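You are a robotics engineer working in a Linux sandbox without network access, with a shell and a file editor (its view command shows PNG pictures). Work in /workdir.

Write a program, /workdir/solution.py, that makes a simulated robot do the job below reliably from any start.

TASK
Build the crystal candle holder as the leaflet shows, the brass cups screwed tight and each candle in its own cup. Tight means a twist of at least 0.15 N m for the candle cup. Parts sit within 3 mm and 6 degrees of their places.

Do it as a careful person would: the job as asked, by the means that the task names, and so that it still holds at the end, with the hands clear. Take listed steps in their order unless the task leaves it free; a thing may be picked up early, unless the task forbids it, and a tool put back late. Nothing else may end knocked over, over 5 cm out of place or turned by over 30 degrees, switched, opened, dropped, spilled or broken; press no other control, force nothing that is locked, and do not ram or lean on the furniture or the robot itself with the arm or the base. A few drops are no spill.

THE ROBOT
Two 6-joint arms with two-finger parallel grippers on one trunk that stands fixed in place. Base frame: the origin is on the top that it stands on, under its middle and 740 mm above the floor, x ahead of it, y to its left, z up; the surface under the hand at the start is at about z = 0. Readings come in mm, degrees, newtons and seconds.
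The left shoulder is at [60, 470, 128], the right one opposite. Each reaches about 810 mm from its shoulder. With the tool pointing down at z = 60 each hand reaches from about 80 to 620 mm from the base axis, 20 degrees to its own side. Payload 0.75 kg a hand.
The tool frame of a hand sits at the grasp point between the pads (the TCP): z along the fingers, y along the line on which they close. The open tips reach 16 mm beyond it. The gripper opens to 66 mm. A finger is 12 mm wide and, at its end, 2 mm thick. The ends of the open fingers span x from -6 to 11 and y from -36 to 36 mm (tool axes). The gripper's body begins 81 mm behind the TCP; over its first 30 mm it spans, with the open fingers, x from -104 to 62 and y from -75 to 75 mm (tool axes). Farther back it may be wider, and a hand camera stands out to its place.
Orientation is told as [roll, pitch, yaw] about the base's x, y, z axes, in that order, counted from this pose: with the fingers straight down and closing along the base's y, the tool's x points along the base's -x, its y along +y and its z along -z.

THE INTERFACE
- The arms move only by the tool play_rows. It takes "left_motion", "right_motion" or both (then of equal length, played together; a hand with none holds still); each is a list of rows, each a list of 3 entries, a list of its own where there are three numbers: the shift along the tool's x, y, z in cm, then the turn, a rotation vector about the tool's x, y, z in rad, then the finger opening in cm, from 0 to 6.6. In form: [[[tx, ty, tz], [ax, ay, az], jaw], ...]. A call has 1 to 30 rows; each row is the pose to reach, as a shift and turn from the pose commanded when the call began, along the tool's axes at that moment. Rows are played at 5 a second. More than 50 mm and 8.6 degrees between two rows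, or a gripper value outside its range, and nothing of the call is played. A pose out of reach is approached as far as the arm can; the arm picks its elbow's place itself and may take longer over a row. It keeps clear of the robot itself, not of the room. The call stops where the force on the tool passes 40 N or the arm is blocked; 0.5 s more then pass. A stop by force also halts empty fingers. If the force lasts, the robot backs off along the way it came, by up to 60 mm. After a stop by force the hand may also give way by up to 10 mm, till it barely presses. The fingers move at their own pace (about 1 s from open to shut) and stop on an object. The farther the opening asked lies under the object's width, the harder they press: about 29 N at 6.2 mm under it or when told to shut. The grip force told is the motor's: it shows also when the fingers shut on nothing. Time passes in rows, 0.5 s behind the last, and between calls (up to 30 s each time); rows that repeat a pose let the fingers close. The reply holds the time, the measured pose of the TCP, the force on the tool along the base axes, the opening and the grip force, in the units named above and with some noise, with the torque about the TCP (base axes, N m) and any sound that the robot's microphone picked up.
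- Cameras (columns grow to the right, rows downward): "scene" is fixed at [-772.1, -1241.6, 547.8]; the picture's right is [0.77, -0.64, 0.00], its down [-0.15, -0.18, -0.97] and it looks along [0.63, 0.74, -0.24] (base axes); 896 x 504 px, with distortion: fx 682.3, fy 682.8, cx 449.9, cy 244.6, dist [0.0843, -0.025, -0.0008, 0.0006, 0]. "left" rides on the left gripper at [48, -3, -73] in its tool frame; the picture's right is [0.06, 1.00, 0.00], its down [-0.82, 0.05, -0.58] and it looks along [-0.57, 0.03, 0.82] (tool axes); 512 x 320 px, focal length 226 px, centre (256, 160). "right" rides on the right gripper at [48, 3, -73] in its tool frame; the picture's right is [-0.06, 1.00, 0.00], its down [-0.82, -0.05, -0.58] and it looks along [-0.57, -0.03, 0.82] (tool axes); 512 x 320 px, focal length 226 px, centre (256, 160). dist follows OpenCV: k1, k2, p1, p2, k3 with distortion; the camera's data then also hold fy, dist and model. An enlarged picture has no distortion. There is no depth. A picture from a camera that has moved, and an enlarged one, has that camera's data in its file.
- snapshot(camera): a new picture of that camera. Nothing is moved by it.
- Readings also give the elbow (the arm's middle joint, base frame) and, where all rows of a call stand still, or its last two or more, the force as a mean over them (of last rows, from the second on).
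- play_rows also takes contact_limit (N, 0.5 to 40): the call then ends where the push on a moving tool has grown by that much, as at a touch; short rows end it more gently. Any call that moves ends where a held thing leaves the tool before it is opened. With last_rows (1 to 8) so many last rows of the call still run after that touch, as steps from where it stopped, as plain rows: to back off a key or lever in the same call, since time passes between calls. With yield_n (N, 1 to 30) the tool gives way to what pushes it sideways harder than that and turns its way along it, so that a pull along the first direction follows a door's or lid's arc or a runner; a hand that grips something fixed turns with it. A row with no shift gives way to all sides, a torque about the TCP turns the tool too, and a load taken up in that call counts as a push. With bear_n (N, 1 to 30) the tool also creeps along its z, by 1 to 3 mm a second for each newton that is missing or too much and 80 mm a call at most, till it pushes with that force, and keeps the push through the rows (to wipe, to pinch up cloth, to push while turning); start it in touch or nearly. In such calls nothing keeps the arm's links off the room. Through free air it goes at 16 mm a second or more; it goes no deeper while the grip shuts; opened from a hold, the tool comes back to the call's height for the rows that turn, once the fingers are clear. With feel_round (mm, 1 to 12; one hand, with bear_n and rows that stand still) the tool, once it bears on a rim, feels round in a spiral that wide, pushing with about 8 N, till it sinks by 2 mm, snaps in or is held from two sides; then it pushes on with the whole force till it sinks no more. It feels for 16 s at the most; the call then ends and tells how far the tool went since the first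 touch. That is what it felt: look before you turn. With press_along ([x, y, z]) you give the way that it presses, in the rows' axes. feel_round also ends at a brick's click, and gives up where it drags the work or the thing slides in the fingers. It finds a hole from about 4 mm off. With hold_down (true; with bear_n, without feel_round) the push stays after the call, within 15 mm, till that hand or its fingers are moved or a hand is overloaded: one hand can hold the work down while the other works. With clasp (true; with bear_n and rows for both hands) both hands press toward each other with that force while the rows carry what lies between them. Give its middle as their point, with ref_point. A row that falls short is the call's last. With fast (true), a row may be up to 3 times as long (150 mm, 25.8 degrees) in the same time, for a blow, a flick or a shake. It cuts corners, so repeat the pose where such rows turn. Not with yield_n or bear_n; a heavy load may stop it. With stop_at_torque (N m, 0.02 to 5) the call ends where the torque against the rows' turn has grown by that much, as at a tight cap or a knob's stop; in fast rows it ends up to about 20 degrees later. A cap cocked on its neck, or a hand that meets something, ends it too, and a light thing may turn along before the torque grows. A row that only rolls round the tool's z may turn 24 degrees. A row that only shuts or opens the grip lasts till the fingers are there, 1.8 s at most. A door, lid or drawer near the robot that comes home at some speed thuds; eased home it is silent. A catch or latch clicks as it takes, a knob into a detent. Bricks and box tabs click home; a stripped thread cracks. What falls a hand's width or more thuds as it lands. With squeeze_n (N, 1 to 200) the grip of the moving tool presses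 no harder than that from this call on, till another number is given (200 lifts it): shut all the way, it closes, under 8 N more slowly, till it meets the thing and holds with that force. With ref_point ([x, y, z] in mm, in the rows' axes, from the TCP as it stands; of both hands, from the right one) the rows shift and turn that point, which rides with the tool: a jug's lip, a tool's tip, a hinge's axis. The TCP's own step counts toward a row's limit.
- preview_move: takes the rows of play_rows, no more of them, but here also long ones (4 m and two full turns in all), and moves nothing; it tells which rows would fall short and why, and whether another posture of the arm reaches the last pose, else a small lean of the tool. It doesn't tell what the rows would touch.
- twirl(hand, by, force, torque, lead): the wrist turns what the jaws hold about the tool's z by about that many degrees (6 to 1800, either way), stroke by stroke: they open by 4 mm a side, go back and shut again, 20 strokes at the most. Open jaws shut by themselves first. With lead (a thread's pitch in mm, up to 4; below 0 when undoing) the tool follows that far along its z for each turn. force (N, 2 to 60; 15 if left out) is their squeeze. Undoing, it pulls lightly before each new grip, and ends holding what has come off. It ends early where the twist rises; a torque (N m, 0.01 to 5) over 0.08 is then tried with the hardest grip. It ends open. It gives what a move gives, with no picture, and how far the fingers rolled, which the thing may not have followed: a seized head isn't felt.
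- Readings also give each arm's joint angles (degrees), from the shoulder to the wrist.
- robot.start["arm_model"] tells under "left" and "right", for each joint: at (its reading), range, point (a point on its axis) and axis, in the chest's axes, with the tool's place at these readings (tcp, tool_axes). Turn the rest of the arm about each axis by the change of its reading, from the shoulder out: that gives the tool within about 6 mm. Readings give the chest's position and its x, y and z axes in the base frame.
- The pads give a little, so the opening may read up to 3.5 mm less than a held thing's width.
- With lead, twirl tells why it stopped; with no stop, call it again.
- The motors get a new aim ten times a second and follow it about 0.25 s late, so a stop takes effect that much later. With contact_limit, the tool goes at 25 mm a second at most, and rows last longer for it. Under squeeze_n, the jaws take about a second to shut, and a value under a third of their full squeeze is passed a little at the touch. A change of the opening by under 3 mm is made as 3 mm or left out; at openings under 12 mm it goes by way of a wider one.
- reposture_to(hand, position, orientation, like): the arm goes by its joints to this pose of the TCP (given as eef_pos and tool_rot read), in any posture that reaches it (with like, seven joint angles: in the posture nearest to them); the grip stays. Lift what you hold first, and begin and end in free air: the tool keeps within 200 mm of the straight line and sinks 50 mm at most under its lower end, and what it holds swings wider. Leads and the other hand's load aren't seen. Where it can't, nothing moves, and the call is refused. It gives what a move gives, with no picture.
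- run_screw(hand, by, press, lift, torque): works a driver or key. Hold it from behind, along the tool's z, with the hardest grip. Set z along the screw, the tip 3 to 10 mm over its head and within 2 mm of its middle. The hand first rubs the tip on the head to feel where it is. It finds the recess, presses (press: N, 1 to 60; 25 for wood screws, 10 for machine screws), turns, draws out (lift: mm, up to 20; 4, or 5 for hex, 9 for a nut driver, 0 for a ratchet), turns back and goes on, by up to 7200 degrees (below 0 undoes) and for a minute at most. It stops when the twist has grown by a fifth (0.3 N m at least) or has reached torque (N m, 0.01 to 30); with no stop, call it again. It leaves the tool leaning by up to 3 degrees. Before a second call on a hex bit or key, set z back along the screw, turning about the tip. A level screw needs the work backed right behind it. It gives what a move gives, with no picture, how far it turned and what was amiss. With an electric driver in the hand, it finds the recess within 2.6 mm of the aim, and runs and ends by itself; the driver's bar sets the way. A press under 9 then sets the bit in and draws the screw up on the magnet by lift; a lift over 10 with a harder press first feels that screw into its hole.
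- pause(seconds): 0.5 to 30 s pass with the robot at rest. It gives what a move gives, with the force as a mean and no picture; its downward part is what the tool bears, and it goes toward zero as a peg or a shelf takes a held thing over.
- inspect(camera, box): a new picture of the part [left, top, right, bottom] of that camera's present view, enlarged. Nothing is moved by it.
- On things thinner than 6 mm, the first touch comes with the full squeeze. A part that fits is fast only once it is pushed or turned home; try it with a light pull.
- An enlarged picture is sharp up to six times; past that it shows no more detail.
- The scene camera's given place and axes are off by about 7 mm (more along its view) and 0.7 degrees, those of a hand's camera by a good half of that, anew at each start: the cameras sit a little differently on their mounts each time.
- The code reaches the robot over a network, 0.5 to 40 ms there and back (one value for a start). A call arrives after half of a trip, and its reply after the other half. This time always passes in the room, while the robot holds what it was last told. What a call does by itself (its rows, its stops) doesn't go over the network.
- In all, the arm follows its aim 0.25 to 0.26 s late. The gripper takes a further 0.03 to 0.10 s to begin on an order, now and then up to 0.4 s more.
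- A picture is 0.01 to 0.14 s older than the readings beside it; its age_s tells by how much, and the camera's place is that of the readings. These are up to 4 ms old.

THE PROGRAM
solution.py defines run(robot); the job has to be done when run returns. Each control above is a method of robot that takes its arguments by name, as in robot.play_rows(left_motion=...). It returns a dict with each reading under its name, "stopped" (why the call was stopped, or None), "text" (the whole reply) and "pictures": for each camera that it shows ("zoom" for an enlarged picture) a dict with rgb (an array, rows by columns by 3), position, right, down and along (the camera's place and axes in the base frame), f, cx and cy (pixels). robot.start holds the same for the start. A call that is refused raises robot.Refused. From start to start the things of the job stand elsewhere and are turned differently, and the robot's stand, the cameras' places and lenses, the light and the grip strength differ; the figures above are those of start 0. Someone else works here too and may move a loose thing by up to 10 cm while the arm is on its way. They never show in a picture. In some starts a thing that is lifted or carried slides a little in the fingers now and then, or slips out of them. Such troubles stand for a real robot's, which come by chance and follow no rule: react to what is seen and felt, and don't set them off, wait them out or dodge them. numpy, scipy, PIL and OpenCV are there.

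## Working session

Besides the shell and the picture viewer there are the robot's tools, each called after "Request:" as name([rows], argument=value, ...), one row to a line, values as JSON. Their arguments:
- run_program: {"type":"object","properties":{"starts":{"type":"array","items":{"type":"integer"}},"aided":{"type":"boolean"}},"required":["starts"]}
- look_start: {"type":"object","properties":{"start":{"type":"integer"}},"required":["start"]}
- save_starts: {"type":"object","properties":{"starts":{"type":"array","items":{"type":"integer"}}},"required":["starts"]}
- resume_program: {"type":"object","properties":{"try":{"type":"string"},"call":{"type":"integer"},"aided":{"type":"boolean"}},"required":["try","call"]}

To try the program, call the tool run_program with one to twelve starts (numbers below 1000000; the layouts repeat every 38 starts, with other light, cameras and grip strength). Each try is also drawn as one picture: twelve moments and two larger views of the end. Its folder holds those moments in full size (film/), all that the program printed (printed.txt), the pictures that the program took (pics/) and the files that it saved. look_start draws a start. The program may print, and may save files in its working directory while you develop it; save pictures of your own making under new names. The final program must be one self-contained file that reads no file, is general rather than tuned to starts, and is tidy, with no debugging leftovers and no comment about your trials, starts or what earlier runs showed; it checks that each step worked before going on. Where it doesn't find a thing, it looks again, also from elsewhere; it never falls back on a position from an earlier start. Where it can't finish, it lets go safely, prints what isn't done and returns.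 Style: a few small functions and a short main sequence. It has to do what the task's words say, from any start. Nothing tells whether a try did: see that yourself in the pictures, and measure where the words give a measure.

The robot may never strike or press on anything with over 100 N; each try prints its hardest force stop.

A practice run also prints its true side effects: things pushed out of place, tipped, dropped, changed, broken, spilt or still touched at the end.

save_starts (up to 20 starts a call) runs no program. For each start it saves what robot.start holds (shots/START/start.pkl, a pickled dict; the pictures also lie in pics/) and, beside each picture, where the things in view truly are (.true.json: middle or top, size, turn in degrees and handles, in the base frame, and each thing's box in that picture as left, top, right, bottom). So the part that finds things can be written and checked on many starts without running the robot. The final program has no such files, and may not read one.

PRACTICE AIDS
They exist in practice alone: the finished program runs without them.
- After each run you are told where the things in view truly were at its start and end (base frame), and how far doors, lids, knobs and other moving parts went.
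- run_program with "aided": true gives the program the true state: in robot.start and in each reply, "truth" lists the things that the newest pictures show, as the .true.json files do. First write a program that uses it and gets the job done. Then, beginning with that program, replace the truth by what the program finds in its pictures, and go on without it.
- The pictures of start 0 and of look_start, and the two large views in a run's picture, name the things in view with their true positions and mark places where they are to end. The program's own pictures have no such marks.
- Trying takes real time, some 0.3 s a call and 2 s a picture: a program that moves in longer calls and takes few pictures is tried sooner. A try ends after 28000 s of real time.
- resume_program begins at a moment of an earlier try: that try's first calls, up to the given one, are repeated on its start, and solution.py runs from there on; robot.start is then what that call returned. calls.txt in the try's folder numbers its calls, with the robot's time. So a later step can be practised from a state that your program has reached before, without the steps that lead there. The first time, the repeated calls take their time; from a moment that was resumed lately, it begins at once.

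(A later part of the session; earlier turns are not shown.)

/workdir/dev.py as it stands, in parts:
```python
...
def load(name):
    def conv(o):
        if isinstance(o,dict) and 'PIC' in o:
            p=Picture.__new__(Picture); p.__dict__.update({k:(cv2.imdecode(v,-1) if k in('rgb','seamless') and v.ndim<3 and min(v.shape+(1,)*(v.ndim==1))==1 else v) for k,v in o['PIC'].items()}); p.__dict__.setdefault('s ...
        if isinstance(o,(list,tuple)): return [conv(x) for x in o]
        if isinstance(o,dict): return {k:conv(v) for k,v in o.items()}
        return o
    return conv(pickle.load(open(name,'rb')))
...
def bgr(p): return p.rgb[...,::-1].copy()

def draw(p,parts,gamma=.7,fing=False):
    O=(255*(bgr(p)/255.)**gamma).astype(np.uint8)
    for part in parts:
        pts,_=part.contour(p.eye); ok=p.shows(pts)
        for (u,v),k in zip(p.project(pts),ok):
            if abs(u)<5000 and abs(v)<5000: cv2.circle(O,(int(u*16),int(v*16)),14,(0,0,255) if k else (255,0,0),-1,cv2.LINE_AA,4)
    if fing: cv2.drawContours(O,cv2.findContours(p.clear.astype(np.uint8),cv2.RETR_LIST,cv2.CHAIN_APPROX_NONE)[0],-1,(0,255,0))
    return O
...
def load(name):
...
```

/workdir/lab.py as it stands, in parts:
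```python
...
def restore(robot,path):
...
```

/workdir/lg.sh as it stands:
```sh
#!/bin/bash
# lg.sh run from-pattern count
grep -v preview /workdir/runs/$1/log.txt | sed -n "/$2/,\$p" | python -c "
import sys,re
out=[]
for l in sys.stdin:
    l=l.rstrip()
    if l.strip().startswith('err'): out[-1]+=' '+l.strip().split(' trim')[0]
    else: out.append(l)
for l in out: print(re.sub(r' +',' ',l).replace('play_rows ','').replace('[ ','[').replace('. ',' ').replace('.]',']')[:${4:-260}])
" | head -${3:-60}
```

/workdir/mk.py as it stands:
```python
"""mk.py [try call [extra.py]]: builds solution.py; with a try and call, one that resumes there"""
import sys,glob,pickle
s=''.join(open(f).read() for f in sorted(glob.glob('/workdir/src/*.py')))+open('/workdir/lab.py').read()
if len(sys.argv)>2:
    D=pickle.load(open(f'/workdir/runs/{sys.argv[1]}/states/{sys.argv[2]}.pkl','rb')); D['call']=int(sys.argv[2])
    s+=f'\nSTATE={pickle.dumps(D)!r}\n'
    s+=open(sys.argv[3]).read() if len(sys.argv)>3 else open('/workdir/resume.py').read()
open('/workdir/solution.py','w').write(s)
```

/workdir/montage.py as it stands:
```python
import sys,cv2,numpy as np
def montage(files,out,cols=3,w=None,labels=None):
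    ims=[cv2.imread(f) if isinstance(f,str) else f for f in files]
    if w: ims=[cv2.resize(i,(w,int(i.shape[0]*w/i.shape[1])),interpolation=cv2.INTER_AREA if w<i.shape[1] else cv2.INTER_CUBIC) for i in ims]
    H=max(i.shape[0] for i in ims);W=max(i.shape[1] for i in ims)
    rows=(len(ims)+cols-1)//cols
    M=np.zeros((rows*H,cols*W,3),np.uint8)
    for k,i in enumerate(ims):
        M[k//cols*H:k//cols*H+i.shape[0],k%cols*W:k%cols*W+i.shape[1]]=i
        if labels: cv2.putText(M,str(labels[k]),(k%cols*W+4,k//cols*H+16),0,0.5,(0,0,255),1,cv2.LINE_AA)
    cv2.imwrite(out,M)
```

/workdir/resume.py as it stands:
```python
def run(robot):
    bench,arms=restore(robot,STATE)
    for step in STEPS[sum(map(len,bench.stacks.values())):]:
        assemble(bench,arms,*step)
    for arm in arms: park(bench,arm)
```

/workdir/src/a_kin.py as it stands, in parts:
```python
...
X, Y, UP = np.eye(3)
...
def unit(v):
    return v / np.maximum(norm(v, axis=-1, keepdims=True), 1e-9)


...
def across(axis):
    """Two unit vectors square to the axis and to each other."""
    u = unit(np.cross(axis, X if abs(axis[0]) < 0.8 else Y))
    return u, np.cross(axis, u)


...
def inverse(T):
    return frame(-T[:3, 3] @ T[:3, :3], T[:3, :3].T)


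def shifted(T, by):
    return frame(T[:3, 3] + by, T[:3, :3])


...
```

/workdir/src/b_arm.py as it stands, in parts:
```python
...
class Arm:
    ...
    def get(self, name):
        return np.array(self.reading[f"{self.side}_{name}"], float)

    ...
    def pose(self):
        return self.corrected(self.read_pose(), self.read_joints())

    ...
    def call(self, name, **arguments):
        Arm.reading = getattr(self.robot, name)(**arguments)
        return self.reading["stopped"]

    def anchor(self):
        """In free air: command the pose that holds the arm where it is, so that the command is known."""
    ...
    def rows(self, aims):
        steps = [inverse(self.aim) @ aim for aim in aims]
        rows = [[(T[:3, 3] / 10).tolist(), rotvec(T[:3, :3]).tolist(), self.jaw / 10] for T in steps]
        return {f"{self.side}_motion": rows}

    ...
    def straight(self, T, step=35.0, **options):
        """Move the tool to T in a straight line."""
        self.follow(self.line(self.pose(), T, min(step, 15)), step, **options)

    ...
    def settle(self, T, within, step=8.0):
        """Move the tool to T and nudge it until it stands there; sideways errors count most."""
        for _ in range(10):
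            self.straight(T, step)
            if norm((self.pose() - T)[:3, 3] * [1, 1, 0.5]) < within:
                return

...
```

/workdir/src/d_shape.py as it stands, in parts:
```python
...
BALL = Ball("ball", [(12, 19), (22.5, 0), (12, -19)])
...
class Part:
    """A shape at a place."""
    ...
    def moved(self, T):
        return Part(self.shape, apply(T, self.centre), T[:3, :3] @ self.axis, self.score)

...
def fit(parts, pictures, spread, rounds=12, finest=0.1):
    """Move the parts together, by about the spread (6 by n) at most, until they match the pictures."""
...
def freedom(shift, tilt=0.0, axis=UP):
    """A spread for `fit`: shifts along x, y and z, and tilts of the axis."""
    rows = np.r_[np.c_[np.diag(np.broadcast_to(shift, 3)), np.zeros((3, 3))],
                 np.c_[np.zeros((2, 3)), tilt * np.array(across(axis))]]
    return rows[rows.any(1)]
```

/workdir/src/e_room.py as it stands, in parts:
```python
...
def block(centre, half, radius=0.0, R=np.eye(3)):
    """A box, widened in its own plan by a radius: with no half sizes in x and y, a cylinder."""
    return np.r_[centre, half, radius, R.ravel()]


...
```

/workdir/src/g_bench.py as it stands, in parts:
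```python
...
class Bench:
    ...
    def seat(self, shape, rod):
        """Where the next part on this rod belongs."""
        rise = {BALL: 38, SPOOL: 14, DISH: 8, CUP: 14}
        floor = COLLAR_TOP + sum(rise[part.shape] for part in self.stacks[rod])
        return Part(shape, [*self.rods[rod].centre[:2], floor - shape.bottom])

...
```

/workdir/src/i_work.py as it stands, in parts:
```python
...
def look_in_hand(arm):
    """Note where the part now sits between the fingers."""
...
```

```bash
cd /workdir; cat > vh.py <<'E'
from dev import *
ims=[]
for f in sys.argv[1:]:
    D=load(f); p=D['pics'][-1]
    parts=[D[k].moved(p.tool) for k in('out',) if k in D] if 'hand' in f else [D.get('out') or D['part']]
    ims+=[bgr(p),draw(p,parts,fing=True)]
cv2.imwrite('v/m.png',np.vstack([np.hstack([cv2.resize(i,(800,500)) for i in ims[k:k+2]]) for k in range(0,len(ims),2)]))
E
ls runs/017_start5/looks; python vh.py runs/017_start5/looks/*hand.pkl
```

```text
0160_locate.pkl
0162_locate.pkl
0169_hand.pkl
0180_seat.pkl
0185_locate.pkl
0187_locate.pkl
0194_hand.pkl
```

View /workdir/v/m.png

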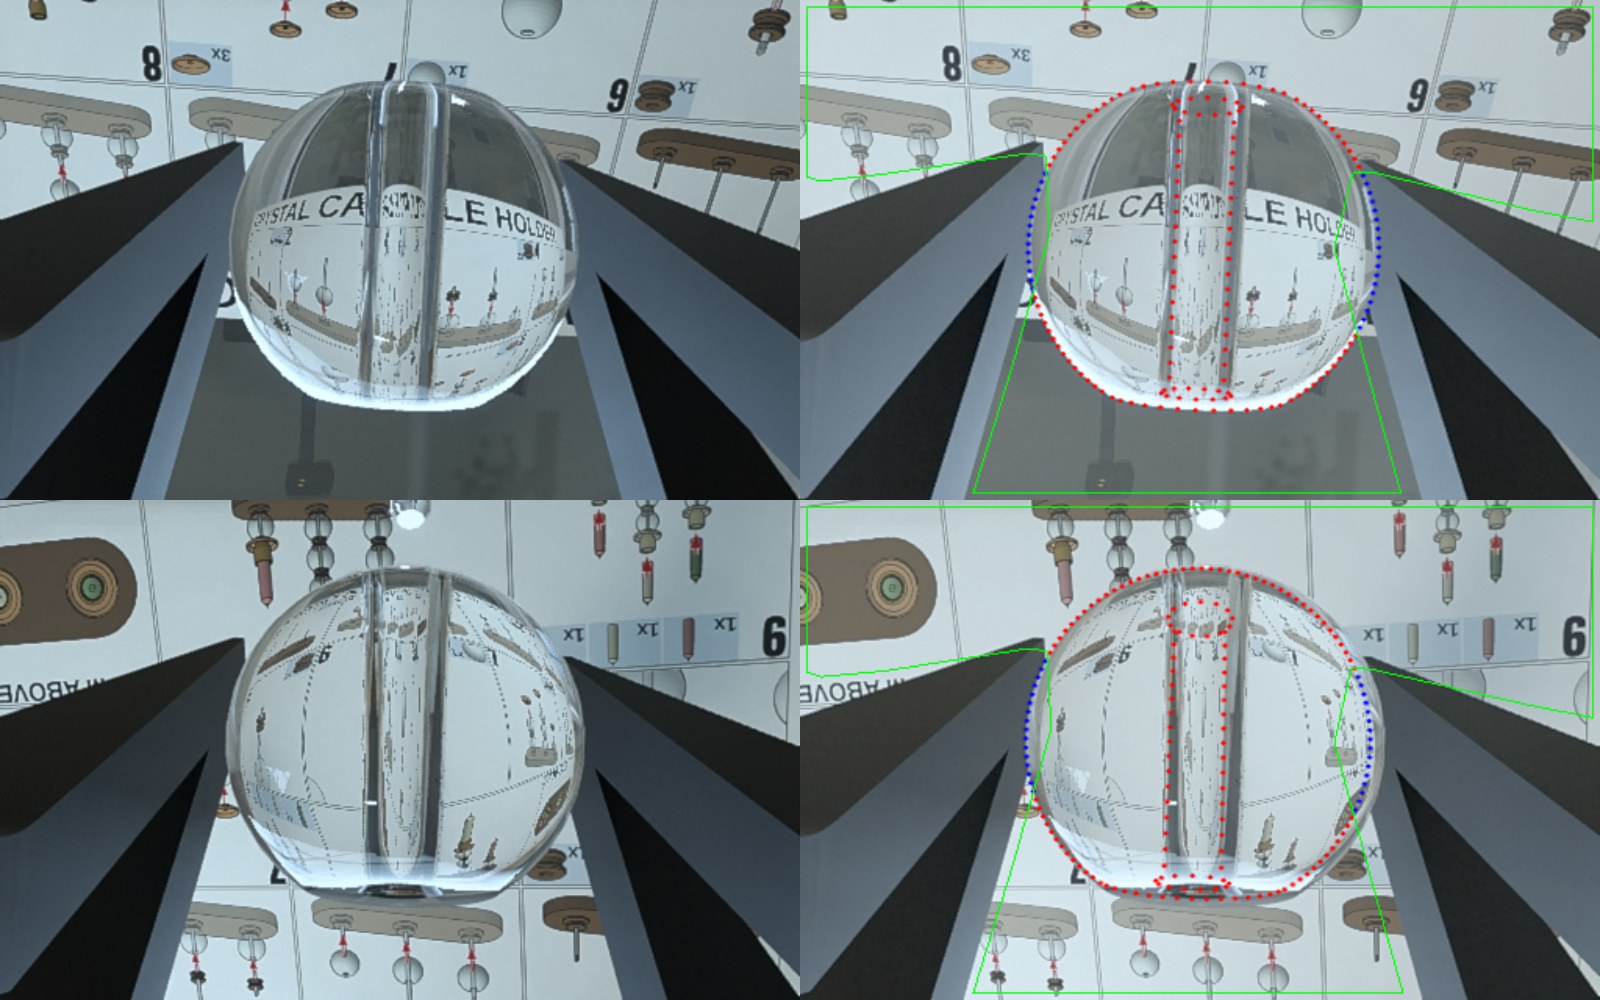

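```bash
cd /workdir; cat > t3.py <<'E'
from dev import *
for f in sorted(glob.glob('runs/01[57]*/looks/*hand.pkl')):
    D=load(f); p=D['pics'][-1]; h=D['held'].moved(p.tool)
    p.clear=p.seamless>0
    los=unit(h.centre-p.eye); u,v=across(los); row=[]
    for d in np.arange(-6,6.1,1):
        q=Part(h.shape,h.centre+d*los,h.axis)
        r=fit([q],[p],np.r_[np.c_[[u,v],np.zeros((2,3))]*1.0,freedom(0,0.03,h.axis)],rounds=6)[0]; row.append(r.score)
    R = p.tool[:3, :3].T
    spread = np.block([[R * [[2], [0.5], [2]], np.zeros((3, 3))], [np.zeros((2, 3)), R[:2] * [[0.015], [0.05]]]])
    o=fit([h],[p],spread)[0].moved(inverse(p.tool))
    print(f[5:16],f[-13:-9],(np.array(row)*100).round().astype(int),(D['out'].centre-D['held'].centre).round(1),(o.centre-D['held'].centre).round(1),o.centre.round(1),p.jaw)
E
python t3.py
```

```text
015_start38 0172 [21 16 24 21 20 34 44 41 35 35 29 24 25] [-0.6  0.1  0.5] [ 0.1  0.3 -0.1] [0.4 0.3 5.1] 43.3
015_start41 0167 [17 21 22 21 23 27 43 41 31 27 29 20 25] [-0.4  0.2  0.6] [-0.3  0.2  0.4] [0.4 0.2 4.3] 42.5
015_start41 0175 [21 23 27 25 29 38 44 32 29 23 17 27 26] [-0.   0.  -0.2] [ 0.   0.  -0.4] [0.3 0.2 4.1] 42.5
015_start41 0190 [18 16 22  9 23 22 18 36 38 38 41 35 23] [-2.  -0.   1.7] [-2.5  0.7  2.8] [-1.3  0.7  6.1] 42.7
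015_start41 0198 [19 25 25 25 34 45 40 31 28 23 21 27 30] [ 0.5 -0.1 -0.5] [ 0.6 -0.1 -0.7] [-0.2 -0.1  4.3] 42.7
015_start41 0212 [17 11 18 38 37 31 34 30 27 27 27 27 22] [-1.6 -0.2 -4. ] [-1.  -0.1 -4.6] [-0.9 -0.1 -1.1] 40.8
015_start41 0220 [15 18 19 22 29 38 33 33 23 28 26 24 24] [ 0.   0.1 -0.6] [ 0.5  0.1 -1.1] [-0.9 -0.1 -1.5] 40.6
017_start38 0172 [16 20 20 15 23 23 28 40 40 36 31 32 30] [-0.8  0.   1.1] [-0.9  0.1  1.2] [-1.1  0.1  6.1] 43.5
017_start38 0202 [18 16 23 20 31 44 36 40 35 36 33 25 23] [ 0.6 -0.3 -0.2] [ 0.7 -0.3 -0.4] [ 0.9 -0.3  4.9] 42.8
017_start38 0233 [18 20 23 23 28 45 37 33 28 28 34 31 28] [-0.5 -0.1 -0.7] [-0.2  0.1 -1.2] [-0.1  0.1  3.5] 42.7
017_start41 0171 [13 12 20 21 20 25 32 43 34 31 32 26 14] [-0.2  0.2  1.3] [-0.2  0.2  1. ] [-0.   0.2  6.5] 42.6
017_start41 0201 [21 16 22 26 25 25 33 39 37 24 35 33 34] [-0.8  0.2  1.6] [-0.3  0.1  1. ] [-0.1  0.1  7.4] 43.9
017_start5/ 0169 [21 22 24 23 24 28 31 44 40 37 38 36 34] [-0.7  0.4  1. ] [-0.7  0.4  1.1] [-1.4  0.4  7. ] 43.2
017_start5/ 0194 [21 17 22 21 32 36 42 29 41 43 39 23 23] [-1.  -0.2  3.1] [-0.9 -0.2  3.1] [-1.5 -0.2  7.9] 43.2
```

```bash
cd /workdir; cat > x.py <<'E'
def run(robot):
    bench,arms=restore(robot,STATE); arm=arms[0]; goal=bench.seat(BALL,'medium')
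    arm.jaw=0; arm.held=Part(BALL,[-.6,0,4.9],unit(np.array([-.58,0,-.81]))); arm.anchor()
    T0=arm.pose()
    for off in ([-5,0],[2,0],[-2,3.5],[-2,-4.5],[-8,0]):
        arm.straight(shifted(arm.pose(),UP*(T0[2,3]+10-arm.pose()[2,3])),step=5)
        look_in_hand(arm)
        arm.settle(shifted(T0,np.r_[off,3]),.7,step=3)
        down=(-UP@arm.aim[:3,:3]).tolist()
        arm.call('play_rows',**arm.rows([arm.aim]),bear_n=4,feel_round=5,press_along=down)
        arm.anchor()
    arm.straight(shifted(arm.pose(),UP*(T0[2,3]+10-arm.pose()[2,3])),step=5)
    look_in_hand(arm)
E
python mk.py 017_start5 180 x.py
```

```text
(no output)
```

Request:
resume_program(try="017_start5", call=200)

```text
start 5: the program ran to its end; ended at 252 s after 41 calls; force stops 0; side effects: ch ball0 is still touched; picture: runs/018_start5/film.png
truly, at the start (base frame, mm): crystal ball middle [463.0, 264.0, 28.0], turned 111.0 degrees; spool spacer middle [124.0, 17.0, 7.0], turned -34.0 degrees; crystal ball middle [108.0, 122.0, 19.0], turned -103.0 degrees; drip dish middle [79.0, -81.0, 7.0], turned -133.0 degrees; green candle middle [270.0, -7.0, 59.0], turned -90.0 degrees; crystal ball middle [90.0, 314.0, 19.0], turned -172.0 degrees; spool spacer middle [287.0, 120.0, 16.0], turned 78.0 degrees; crystal ball middle [262.0, 461.0, 19.0], turned -160.0 degrees; spool spacer middle [395.0, 280.0, 16.0], turned 145.0 degrees; crystal ball middle [379.0, 344.0, 28.0], turned -36.0 degrees; drip dish middle [327.0, -147.0, 16.0], turned -173.0 degrees; cream candle middle [270.0, -52.0, 59.0], turned -90.0 degrees; crystal ball middle [408.0, 463.0, 19.0], turned 26.0 degrees; drip dish middle [450.0, -130.0, 16.0], turned -90.0 degrees; pink candle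 middle [270.0, 38.0, 59.0], turned -90.0 degrees; candle cup middle [608.0, -167.0, 17.0], turned -43.0 degrees
truly, at the end (base frame, mm): crystal ball middle [378.0, 176.0, 175.0], turned -138.0 degrees; spool spacer middle [124.0, 17.0, 7.0], turned -34.0 degrees; crystal ball middle [108.0, 122.0, 19.0], turned -103.0 degrees; drip dish middle [79.0, -81.0, 7.0], turned -133.0 degrees; green candle middle [270.0, -7.0, 59.0], turned -90.0 degrees; crystal ball middle [90.0, 314.0, 19.0], turned -172.0 degrees; spool spacer middle [287.0, 120.0, 16.0], turned 78.0 degrees; crystal ball middle [262.0, 461.0, 19.0], turned -160.0 degrees; spool spacer middle [395.0, 280.0, 16.0], turned 145.0 degrees; crystal ball middle [400.0, 75.0, 62.0], turned -50.0 degrees; drip dish middle [327.0, -147.0, 16.0], turned -173.0 degrees; cream candle middle [270.0, -52.0, 59.0], turned -90.0 degrees; crystal ball middle [408.0, 463.0, 19.0], turned 26.0 degrees; drip dish middle [450.0, -130.0, 16.0], turned -90.0 degrees; pink candle middle [270.0, 38.0, 59.0], turned -90.0 degrees; candle cup middle [608.0, -167.0, 17.0], turned -43.0 degrees
```

```bash
cd /workdir; ./lg.sh 018_start5 . 70 420
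```

```text
 #181 t164 l pause {'seconds': 0.5} r0 p[391.3 173.1 170.1] q[-51 -1 109 31 42 -54] F[2 -0.2 4.3] M[0.02 0.03 0.04] w43.2
 #182 t165 l reposture_to r0 p[391.4 173.3 170.2] q[-51 -1 109 31 42 -54] F[-0.7 0.3 -0.1] M[0.05 -0.03 0.02] w43.2
 #183 t166 l r3 p[390.6 174 176.2] q[-51 -1 108 30 43 -52] F[-0.4 -0.8 -4 ] M[-0.02 -0.05 -0.04] w43.2 err [-0.7 0.6 -4 ]
 in hand ball [-1.7 -0.2 8.1] ax [-0.58 -0.01 -0.81] s 0.38 moved [-1.08 -0.24 3.19] [-0.5 -0.08 0.36] world ball [396.5 172.1 170.6] ax [-0.01 -0.01 1 ] s 0.38
 #185 t167 l r2 p[388.7 172 176.1] q[-52 -1 109 31 43 -54] F[1.8 -3.3 -1.7] M[0.04 0 0.04] w43.2 err [2.3 -1.4 2.9]
 #186 t168 l r2 p[386.9 172.7 174.5] q[-52 -2 110 31 42 -54] F[2.9 -2.2 -0.4] M[-0.03 0.02 -0.04] w43.2 err [0.5 -0.6 1.2]
 #187 t169 l r1 p[384.7 172.4 172.9] q[-52 -2 110 30 43 -54] F[0.3 -1.6 -2.1] M[-0.01 -0.01 -0.02] w43.2 err [-1.7 -0.9 -0.3]
 #188 t170 l r1 p[386.2 173.2 173.2] q[-52 -2 110 31 42 -54] F[2.5 -2.6 -0.3] M[0.03 0.05 0 ] w43.2 err [-0.2 -0.1 -0 ]
 #189 t180 l {'bear_n': 4, 'feel_round': 5, 'press_along': [0.6417581511281263, 0.038899401715509555, 0.7659199122668009]} r1 p[392.8 172.7 123.6] q[-52 3 115 40 33 -65] F[2.3 -2.2 1 ] M[0.04 0.09 0.02] w42.9 ['the left tool went since the first touch: [4.6, -0.3, -48.4]']
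 #190 t182 l pause {'seconds': 0.5} r0 p[392.8 172.7 123.4] q[-52 3 115 40 33 -65] F[2.5 -1.7 1.3] M[0.06 0.05 0 ] w42.9
 #191 t182 l reposture_to r0 p[392.9 172.8 123.5] q[-52 3 115 40 33 -65] F[-0.4 0.7 -1.5] M[-0.02 -0.03 -0.05] w42.9
 #192 t185 l r12 p[391.8 172.6 177.1] q[-52 -1 109 32 42 -55] F[-1.2 -0.4 -3.5] M[-0.02 -0.04 0 ] w42.9 err [-1.1 -0.2 -3.1]
 in hand ball [-1.8 -0.1 7.6] ax [-0.6 -0.01 -0.8 ] s 0.42 moved [-0.07 0.1 -0.46] [-0.04 1.6 0 ] world ball [397.6 170.9 172.1] ax [-0.01 -0 1 ] s 0.42
 #194 t186 l r2 p[393.5 174.2 173.5] q[-51 -1 109 31 42 -53] F[-2.7 1.9 -2.3] M[-0.03 -0.03 0.02] w42.9 err [0.1 0.8 0.2]
 #195 t187 l r1 p[393.6 174 173.6] q[-51 -1 109 31 42 -53] F[-3 2 -2.4] M[-0.08 -0.04 0 ] w42.9 err [0.2 0.6 0.3]
 #196 t191 l {'bear_n': 4, 'feel_round': 5, 'press_along': [0.6426105609094698, 0.037247674644444506, 0.7652870557778945]} r1 p[394.2 172.5 152.4] q[-51 1 111 33 39 -57] F[1.7 -1.2 -2.6] M[-0.1 -0.11 -0.03] w42.6 ['the left tool went since the first touch: [-1.9, 1.2, -18.6]', 'stopped in row 1 (left hand): it sank and bears again, or is held from two sides; the commanded pose is now the measured one']
 #197 t192 l pause {'seconds': 0.5} r0 p[394.1 172.6 152.6] q[-51 1 111 33 39 -57] F[0.6 -0.4 -2.3] M[-0.11 -0.12 -0.02] w42.6
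 #198 t193 l reposture_to r0 p[394.1 172.6 152.6] q[-51 1 111 33 39 -57] F[1.6 0.1 -3.5] M[-0.11 -0.1 -0.01] w42.6
 #199 t194 l r6 p[393.3 173.3 176.4] q[-51 -1 108 30 43 -53] F[-1 -0.2 -3.3] M[-0.03 -0.01 0.01] w42.6 err [-0.9 0.7 -3.9]
 in hand ball [-1.6 0.1 6.2] ax [-0.64 -0.02 -0.77] s 0.48 moved [0.12 0.2 -1.43] [-0.62 2.59 0.43] world ball [398.1 172.1 172.3] ax [0.06 -0.04 1 ] s 0.48
 #201 t196 l r3 p[391 176.6 175.9] q[-51 -2 110 31 42 -54] F[2.3 -3.8 -0.6] M[0.07 0.08 0.01] w42.6 err [1.6 -0.3 2.6]
 #202 t196 l r2 p[389.8 174.9 174.5] q[-51 -2 110 30 42 -53] F[2 -3 -0.4] M[0.05 0.03 0.06] w42.6 err [0.4 -1.9 1.3]
 #203 t197 l r1 p[389.8 177.1 173.7] q[-51 -2 110 31 42 -53] F[2.4 -3.7 -0.5] M[-0.04 -0.03 -0.05] w42.6 err [0.4 0.2 0.5]
 #204 t211 l {'bear_n': 4, 'feel_round': 5, 'press_along': [0.6440242172032666, 0.0383099393914648, 0.7640452579523951]} r1 p[393.6 173.1 109.5] q[-51 4 116 38 31 -62] F[0.6 -2.5 1.8] M[0.04 0.04 0.06] w42.6 ['the left tool went since the first touch: [3.3, -3.3, -62.4]']
 #205 t212 l pause {'seconds': 0.5} r0 p[393.6 173.2 109.3] q[-51 4 116 38 31 -62] F[-0.1 -3.3 1.5] M[0.04 0.07 0.03] w42.6
 #206 t213 l reposture_to r0 p[393.7 173.1 109.3] q[-51 4 116 38 31 -62] F[0.3 0.2 -1.3] M[0.04 0.03 -0.02] w42.6
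 #207 t216 l r15 p[393.7 174.7 176.7] q[-51 -1 109 29 42 -51] F[0.7 -0.4 -3.7] M[-0.01 -0.05 0.02] w42.6 err [-0.1 1.7 -3.5]
 in hand ball [-1.7 -0.1 6.4] ax [-0.66 -0.01 -0.75] s 0.42 moved [-0.05 -0.2 0.19] [0.51 1.69 -0.48] world ball [398.5 173.2 172.5] ax [0.09 -0.02 1 ] s 0.42
 #209 t218 l r3 p[388.8 168.6 173.1] q[-52 -0 108 31 43 -54] F[-1.9 3.3 -2.1] M[-0.03 0.02 -0.05] w42.6 err [-0.5 -0.2 -0.2]
 #210 t233 l {'bear_n': 4, 'feel_round': 5, 'press_along': [0.6421013670372678, 0.04010527887126091, 0.7655699844269824]} r1 p[394.3 173 101.3] q[-51 5 117 43 30 -68] F[-0.8 -1 1.4] M[0.01 -0.01 0.04] w42.3 ['the left tool went since the first touch: [2.1, 7.9, -69.8]']
 #211 t234 l pause {'seconds': 0.5} r0 p[394.2 173.1 101.1] q[-51 5 117 43 30 -68] F[-0.7 -1.9 1.4] M[0.06 0.03 0.02] w42.3
 #212 t235 l reposture_to r0 p[394 173.3 100.9] q[-51 5 117 42 30 -68] F[-0.4 0.7 -2.2] M[0 -0.03 -0.05] w42.3
 #213 t239 l r16 p[393 174 176.7] q[-51 -1 109 32 42 -54] F[-0.6 -0.7 -3.9] M[-0.04 -0.04 0.01] w42.3 err [-0.9 0.7 -3.5]
 in hand ball [-1.7 -0.1 6.1] ax [-0.71 -0.01 -0.7 ] s 0.49 moved [-0.04 0.07 -0.24] [0.1 4.01 -0.15] world ball [397.9 172.6 172.9] ax [0.14 -0.04 0.99] s 0.49
 #215 t240 l r4 p[384.7 172.4 175.6] q[-52 -2 110 31 43 -54] F[3.5 -2.6 -1.7] M[-0.02 -0.04 -0.05] w42.3 err [1.4 -1 2.3]
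 #216 t241 l r1 p[383.3 173 173.7] q[-53 -2 110 32 43 -55] F[2.4 -3.2 -0.4] M[0.05 0.07 0.03] w42.3 err [-0 -0.3 0.5]
 #217 t249 l {'bear_n': 4, 'feel_round': 5, 'press_along': [0.6427978286101096, 0.047166619797298165, 0.7645824098885775]} r1 p[378.3 171.4 159.9] q[-54 -2 114 35 39 -60] F[-0.8 -0.3 0.4] M[-0.01 -0.06 -0.06] w40.6 ['the left tool went since the first touch: [-5.9, -0.4, -11.0]', 'stopped in row 1 (left hand): it sank and bears again, or is held from two sides; the commanded pose is now the measured one']
 #218 t250 l pause {'seconds': 0.5} r0 p[378.2 171.5 159.9] q[-54 -2 114 35 39 -60] F[0.1 0.3 -0.1] M[-0.01 -0.02 -0.05] w40.6
 #219 t250 l reposture_to r0 p[378 171.9 159.7] q[-54 -2 114 35 39 -60] F[-1.8 1.6 -1.9] M[-0.04 -0.07 -0.07] w40.6
 #220 t252 l r5 p[377.6 172.6 177.3] q[-54 -3 111 33 43 -57] F[-0.1 0.4 -3.7] M[-0.03 -0.04 -0.03] w40.6 err [-0.4 0.8 -3 ]
 in hand ball [2.9 0.5 3.1] ax [-0.72 0 -0.69] s 0.28 moved [4.63 0.6 -3.07] [0.44 0.69 -0.45] world ball [377.3 173.2 173.1] ax [0.15 -0.03 0.99] s 0.28
```

```bash
cd /workdir; cat > t3.py <<'E'
from dev import *
_ag=agreement
def mk(w,d):
    def ag(parts,pictures,steps,blur):
        a=_ag(parts,pictures,steps,blur)
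        if blur<0.25: a=a-w*np.maximum(0,_ag(parts,pictures,steps+np.r_[d*unit(pictures[0].eye-parts[0].centre),0,0,0],blur))
        return a
    return ag
rng=np.random.default_rng(0)
for f in sorted(glob.glob('runs/01[578]*/looks/*hand.pkl')):
    D=load(f); p=D['pics'][-1]; h=D['held'].moved(p.tool)
    p.clear=p.seamless>0
    R = p.tool[:3, :3].T
    spread = np.block([[R * [[2], [0.5], [2]], np.zeros((3, 3))], [np.zeros((2, 3)), R[:2] * [[0.015], [0.05]]]])
    row=''
    for w,d in((0,0),(.7,2),(1,2.5)):
        agreement=mk(w,d)
        os_=[fit([Part(h.shape,h.centre+o@R,h.axis)],[p],spread)[0].moved(inverse(p.tool)) for o in np.array([[0,0,0],[1.5,0,-2.5],[-1.5,0,2.5]])]
        b=max(os_,key=lambda o:o.score)
        row+=' | '+' '.join(f'{(o.centre-D["held"].centre)[2]:4.1f}/{o.score*100:.0f}' for o in os_)+f' {(b.centre-D["held"].centre)[0]:4.1f} {(b.centre-D["held"].centre)[2]:4.1f}'
    print(f[5:16],f[-13:-9],row)
E
time python t3.py
```

```text
015_start38 0172  | -0.1/44 -0.1/44 -0.0/44  0.1 -0.1 | -0.1/44 -0.1/44 -0.0/44  0.1 -0.1 | -0.1/44 -0.1/44 -0.0/44  0.1 -0.1
015_start41 0167  |  0.4/46  0.4/46  0.4/46 -0.3  0.4 |  0.4/46  0.4/46  0.4/46 -0.3  0.4 |  0.4/46  0.4/46  0.4/46 -0.3  0.4
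015_start41 0175  | -0.4/46 -0.4/46 -0.4/46  0.0 -0.4 | -0.4/46 -0.4/46 -0.4/46  0.0 -0.4 | -0.4/46 -0.4/46 -0.4/46  0.0 -0.4
015_start41 0190  |  2.8/41  1.2/39  1.2/39 -2.5  2.8 |  2.8/41  1.2/39  1.2/39 -2.5  2.8 |  2.8/41  1.2/39  1.2/39 -2.5  2.8
015_start41 0198  | -0.7/45 -0.7/45 -0.7/45  0.6 -0.7 | -0.7/45 -0.7/45 -0.7/45  0.6 -0.7 | -0.7/45 -0.7/45 -0.7/45  0.6 -0.7
015_start41 0212  | -4.6/43 -4.7/43 -4.6/43 -1.0 -4.6 | -4.6/43 -4.7/43 -4.6/43 -1.0 -4.6 | -4.6/43 -4.7/43 -4.6/43 -1.0 -4.6
015_start41 0220  | -1.1/40 -1.1/40 -1.1/39  0.5 -1.1 | -1.1/40 -1.1/40 -1.1/39  0.5 -1.1 | -1.1/40 -1.1/40 -1.1/39  0.5 -1.1
017_start38 0172  |  1.2/43  1.2/43  1.2/43 -0.9  1.2 |  1.2/43  1.2/43  1.2/43 -0.9  1.2 |  1.2/43  1.2/43  1.2/43 -0.9  1.2
017_start38 0202  | -0.4/47 -0.4/47 -0.4/47  0.7 -0.4 | -0.4/47 -0.4/47 -0.4/47  0.7 -0.4 | -0.4/47 -0.4/47 -0.4/47  0.7 -0.4
017_start38 0233  | -1.2/46 -1.2/46 -1.1/46 -0.2 -1.2 | -1.2/46 -1.2/46 -1.1/46 -0.2 -1.2 | -1.2/46 -1.2/46 -1.1/46 -0.2 -1.2
017_start41 0171  |  1.0/43  1.0/43  1.0/43 -0.2  1.0 |  1.0/43  1.0/43  1.0/43 -0.2  1.0 |  1.0/43  1.0/43  1.0/43 -0.2  1.0
017_start41 0201  |  1.0/39  1.0/39  1.0/39 -0.3  1.0 |  1.0/39  1.0/39  1.0/39 -0.3  1.0 |  1.0/39  1.0/39  1.0/39 -0.3  1.0
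017_start5/ 0169  |  1.1/48  1.1/48  1.1/48 -0.8  1.1 |  1.1/48  1.1/48  1.1/48 -0.8  1.1 |  1.1/48  1.1/48  1.1/48 -0.8  1.1
017_start5/ 0194  |  3.1/43  3.1/43  3.1/43 -0.9  3.1 |  3.1/43  3.1/43  3.1/43 -0.9  3.1 |  3.1/43  3.1/43  3.1/43 -0.9  3.1
018_start5/ 0184  |  1.9/43  0.1/42  1.9/43 -0.5  1.9 |  1.9/43  0.1/42  1.9/43 -0.5  1.9 |  1.9/43  0.1/42  1.9/43 -0.5  1.9
018_start5/ 0193  | -0.6/42 -0.7/42 -0.5/42  0.0 -0.7 | -0.6/42 -0.7/42 -0.5/42  0.0 -0.7 | -0.6/42 -0.7/42 -0.5/42  0.0 -0.7
018_start5/ 0200  | -1.6/48 -1.6/48 -1.6/48  0.2 -1.6 | -1.6/48 -1.6/48 -1.6/48  0.2 -1.6 | -1.6/48 -1.6/48 -1.6/48  0.2 -1.6
018_start5/ 0208  |  0.0/42 -0.1/42  0.0/42  0.1  0.0 |  0.0/42 -0.1/42  0.0/42  0.1  0.0 |  0.0/42 -0.1/42  0.0/42  0.1  0.0
018_start5/ 0214  | -0.4/48 -0.4/48 -0.4/48  0.0 -0.4 | -0.4/48 -0.4/48 -0.4/48  0.0 -0.4 | -0.4/48 -0.4/48 -0.4/48  0.0 -0.4
018_start5/ 0221  | -3.0/29 -4.1/32 -1.5/25  4.5 -4.1 | -3.0/29 -4.1/32 -1.5/25  4.5 -4.1 | -3.0/29 -4.1/32 -1.5/25  4.5 -4.1
real	0m2.711s
user	0m2.582s
sys	0m0.088s
```

```bash
cd /workdir; sed -i 's/^        agreement=mk(w,d)/        import dev; dev.agreement=mk(w,d)/' t3.py; python t3.py
```

```text
015_start38 0172  | -0.1/44 -0.1/44 -0.0/44  0.1 -0.1 |  0.0/37  0.0/38 -0.1/37  0.1  0.0 |  0.0/38  0.0/37  0.1/37  0.0  0.0
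015_start41 0167  |  0.4/46  0.4/46  0.4/46 -0.3  0.4 |  0.1/38  0.1/38  0.1/38 -0.3  0.1 |  0.1/37  0.1/37  0.1/37 -0.3  0.1
015_start41 0175  | -0.4/46 -0.4/46 -0.4/46  0.0 -0.4 | -0.4/37 -0.4/37 -0.4/37  0.0 -0.4 | -0.3/33 -0.4/33 -0.3/33 -0.0 -0.3
015_start41 0190  |  2.8/41  1.2/39  1.2/39 -2.5  2.8 |  1.0/33  1.0/33  1.0/33 -1.5  1.0 |  1.1/32  1.1/32  1.1/32 -1.5  1.1
015_start41 0198  | -0.7/45 -0.7/45 -0.7/45  0.6 -0.7 | -0.7/41 -0.7/41 -0.7/41  0.6 -0.7 | -0.7/41 -0.7/41 -0.7/40  0.6 -0.7
015_start41 0212  | -4.6/43 -4.7/43 -4.6/43 -1.0 -4.6 | -4.7/38 -4.7/38 -4.7/38 -1.0 -4.7 | -4.6/37 -4.6/37 -4.6/37 -1.0 -4.6
015_start41 0220  | -1.1/40 -1.1/40 -1.1/39  0.5 -1.1 | -1.1/37 -1.1/37 -1.1/37  0.6 -1.1 | -1.1/36 -1.1/36 -1.1/36  0.6 -1.1
017_start38 0172  |  1.2/43  1.2/43  1.2/43 -0.9  1.2 |  1.2/38  1.2/38  1.2/38 -0.9  1.2 |  1.2/37  1.2/37  1.2/37 -0.9  1.2
017_start38 0202  | -0.4/47 -0.4/47 -0.4/47  0.7 -0.4 | -0.4/43 -0.4/43 -0.4/43  0.8 -0.4 | -0.4/43 -0.4/43 -0.4/43  0.7 -0.4
017_start38 0233  | -1.2/46 -1.2/46 -1.1/46 -0.2 -1.2 | -1.2/42 -1.2/42 -1.2/42 -0.1 -1.2 | -1.1/41 -1.2/41 -1.1/41 -0.2 -1.1
017_start41 0171  |  1.0/43  1.0/43  1.0/43 -0.2  1.0 |  0.9/37  0.9/37  0.9/37 -0.1  0.9 |  1.0/35  1.0/35  1.0/35 -0.2  1.0
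017_start41 0201  |  1.0/39  1.0/39  1.0/39 -0.3  1.0 |  0.9/33  0.9/33  0.9/33 -0.3  0.9 |  0.9/33  0.9/33  0.9/33 -0.3  0.9
017_start5/ 0169  |  1.1/48  1.1/48  1.1/48 -0.8  1.1 |  1.0/40  1.0/40  1.0/40 -0.7  1.0 |  1.0/41  1.0/41  1.0/41 -0.7  1.0
017_start5/ 0194  |  3.1/43  3.1/43  3.1/43 -0.9  3.1 |  1.8/31  1.8/31  1.8/31 -0.4  1.8 |  1.8/28  0.2/36  3.0/21  0.5  0.2
018_start5/ 0184  |  1.9/43  0.1/42  1.9/43 -0.5  1.9 |  1.7/30  0.0/38  1.7/30  0.6  0.0 |  1.7/27  0.1/38  1.7/27  0.6  0.1
018_start5/ 0193  | -0.6/42 -0.7/42 -0.5/42  0.0 -0.7 | -1.7/29 -1.7/29 -1.7/29  0.5 -1.7 | -1.7/25 -1.7/25 -1.3/26  0.3 -1.3
018_start5/ 0200  | -1.6/48 -1.6/48 -1.6/48  0.2 -1.6 | -1.7/33 -1.7/33 -1.6/33  0.4 -1.7 | -1.7/28 -1.7/28 -1.6/28  0.5 -1.7
018_start5/ 0208  |  0.0/42 -0.1/42  0.0/42  0.1  0.0 | -0.7/31 -0.7/31 -0.6/31  0.5 -0.7 | -0.6/28 -0.6/28 -0.6/28  0.5 -0.6
018_start5/ 0214  | -0.4/48 -0.4/48 -0.4/48  0.0 -0.4 | -1.1/33 -1.2/33 -1.1/33  0.6 -1.2 | -1.1/32 -1.1/32 -1.1/32  0.6 -1.1
018_start5/ 0221  | -3.0/29 -4.1/32 -1.5/25  4.5 -4.1 | -2.9/15 -3.9/24 -2.4/14  4.5 -3.9 | -3.9/21 -4.1/23 -1.6/10  4.6 -4.1
```

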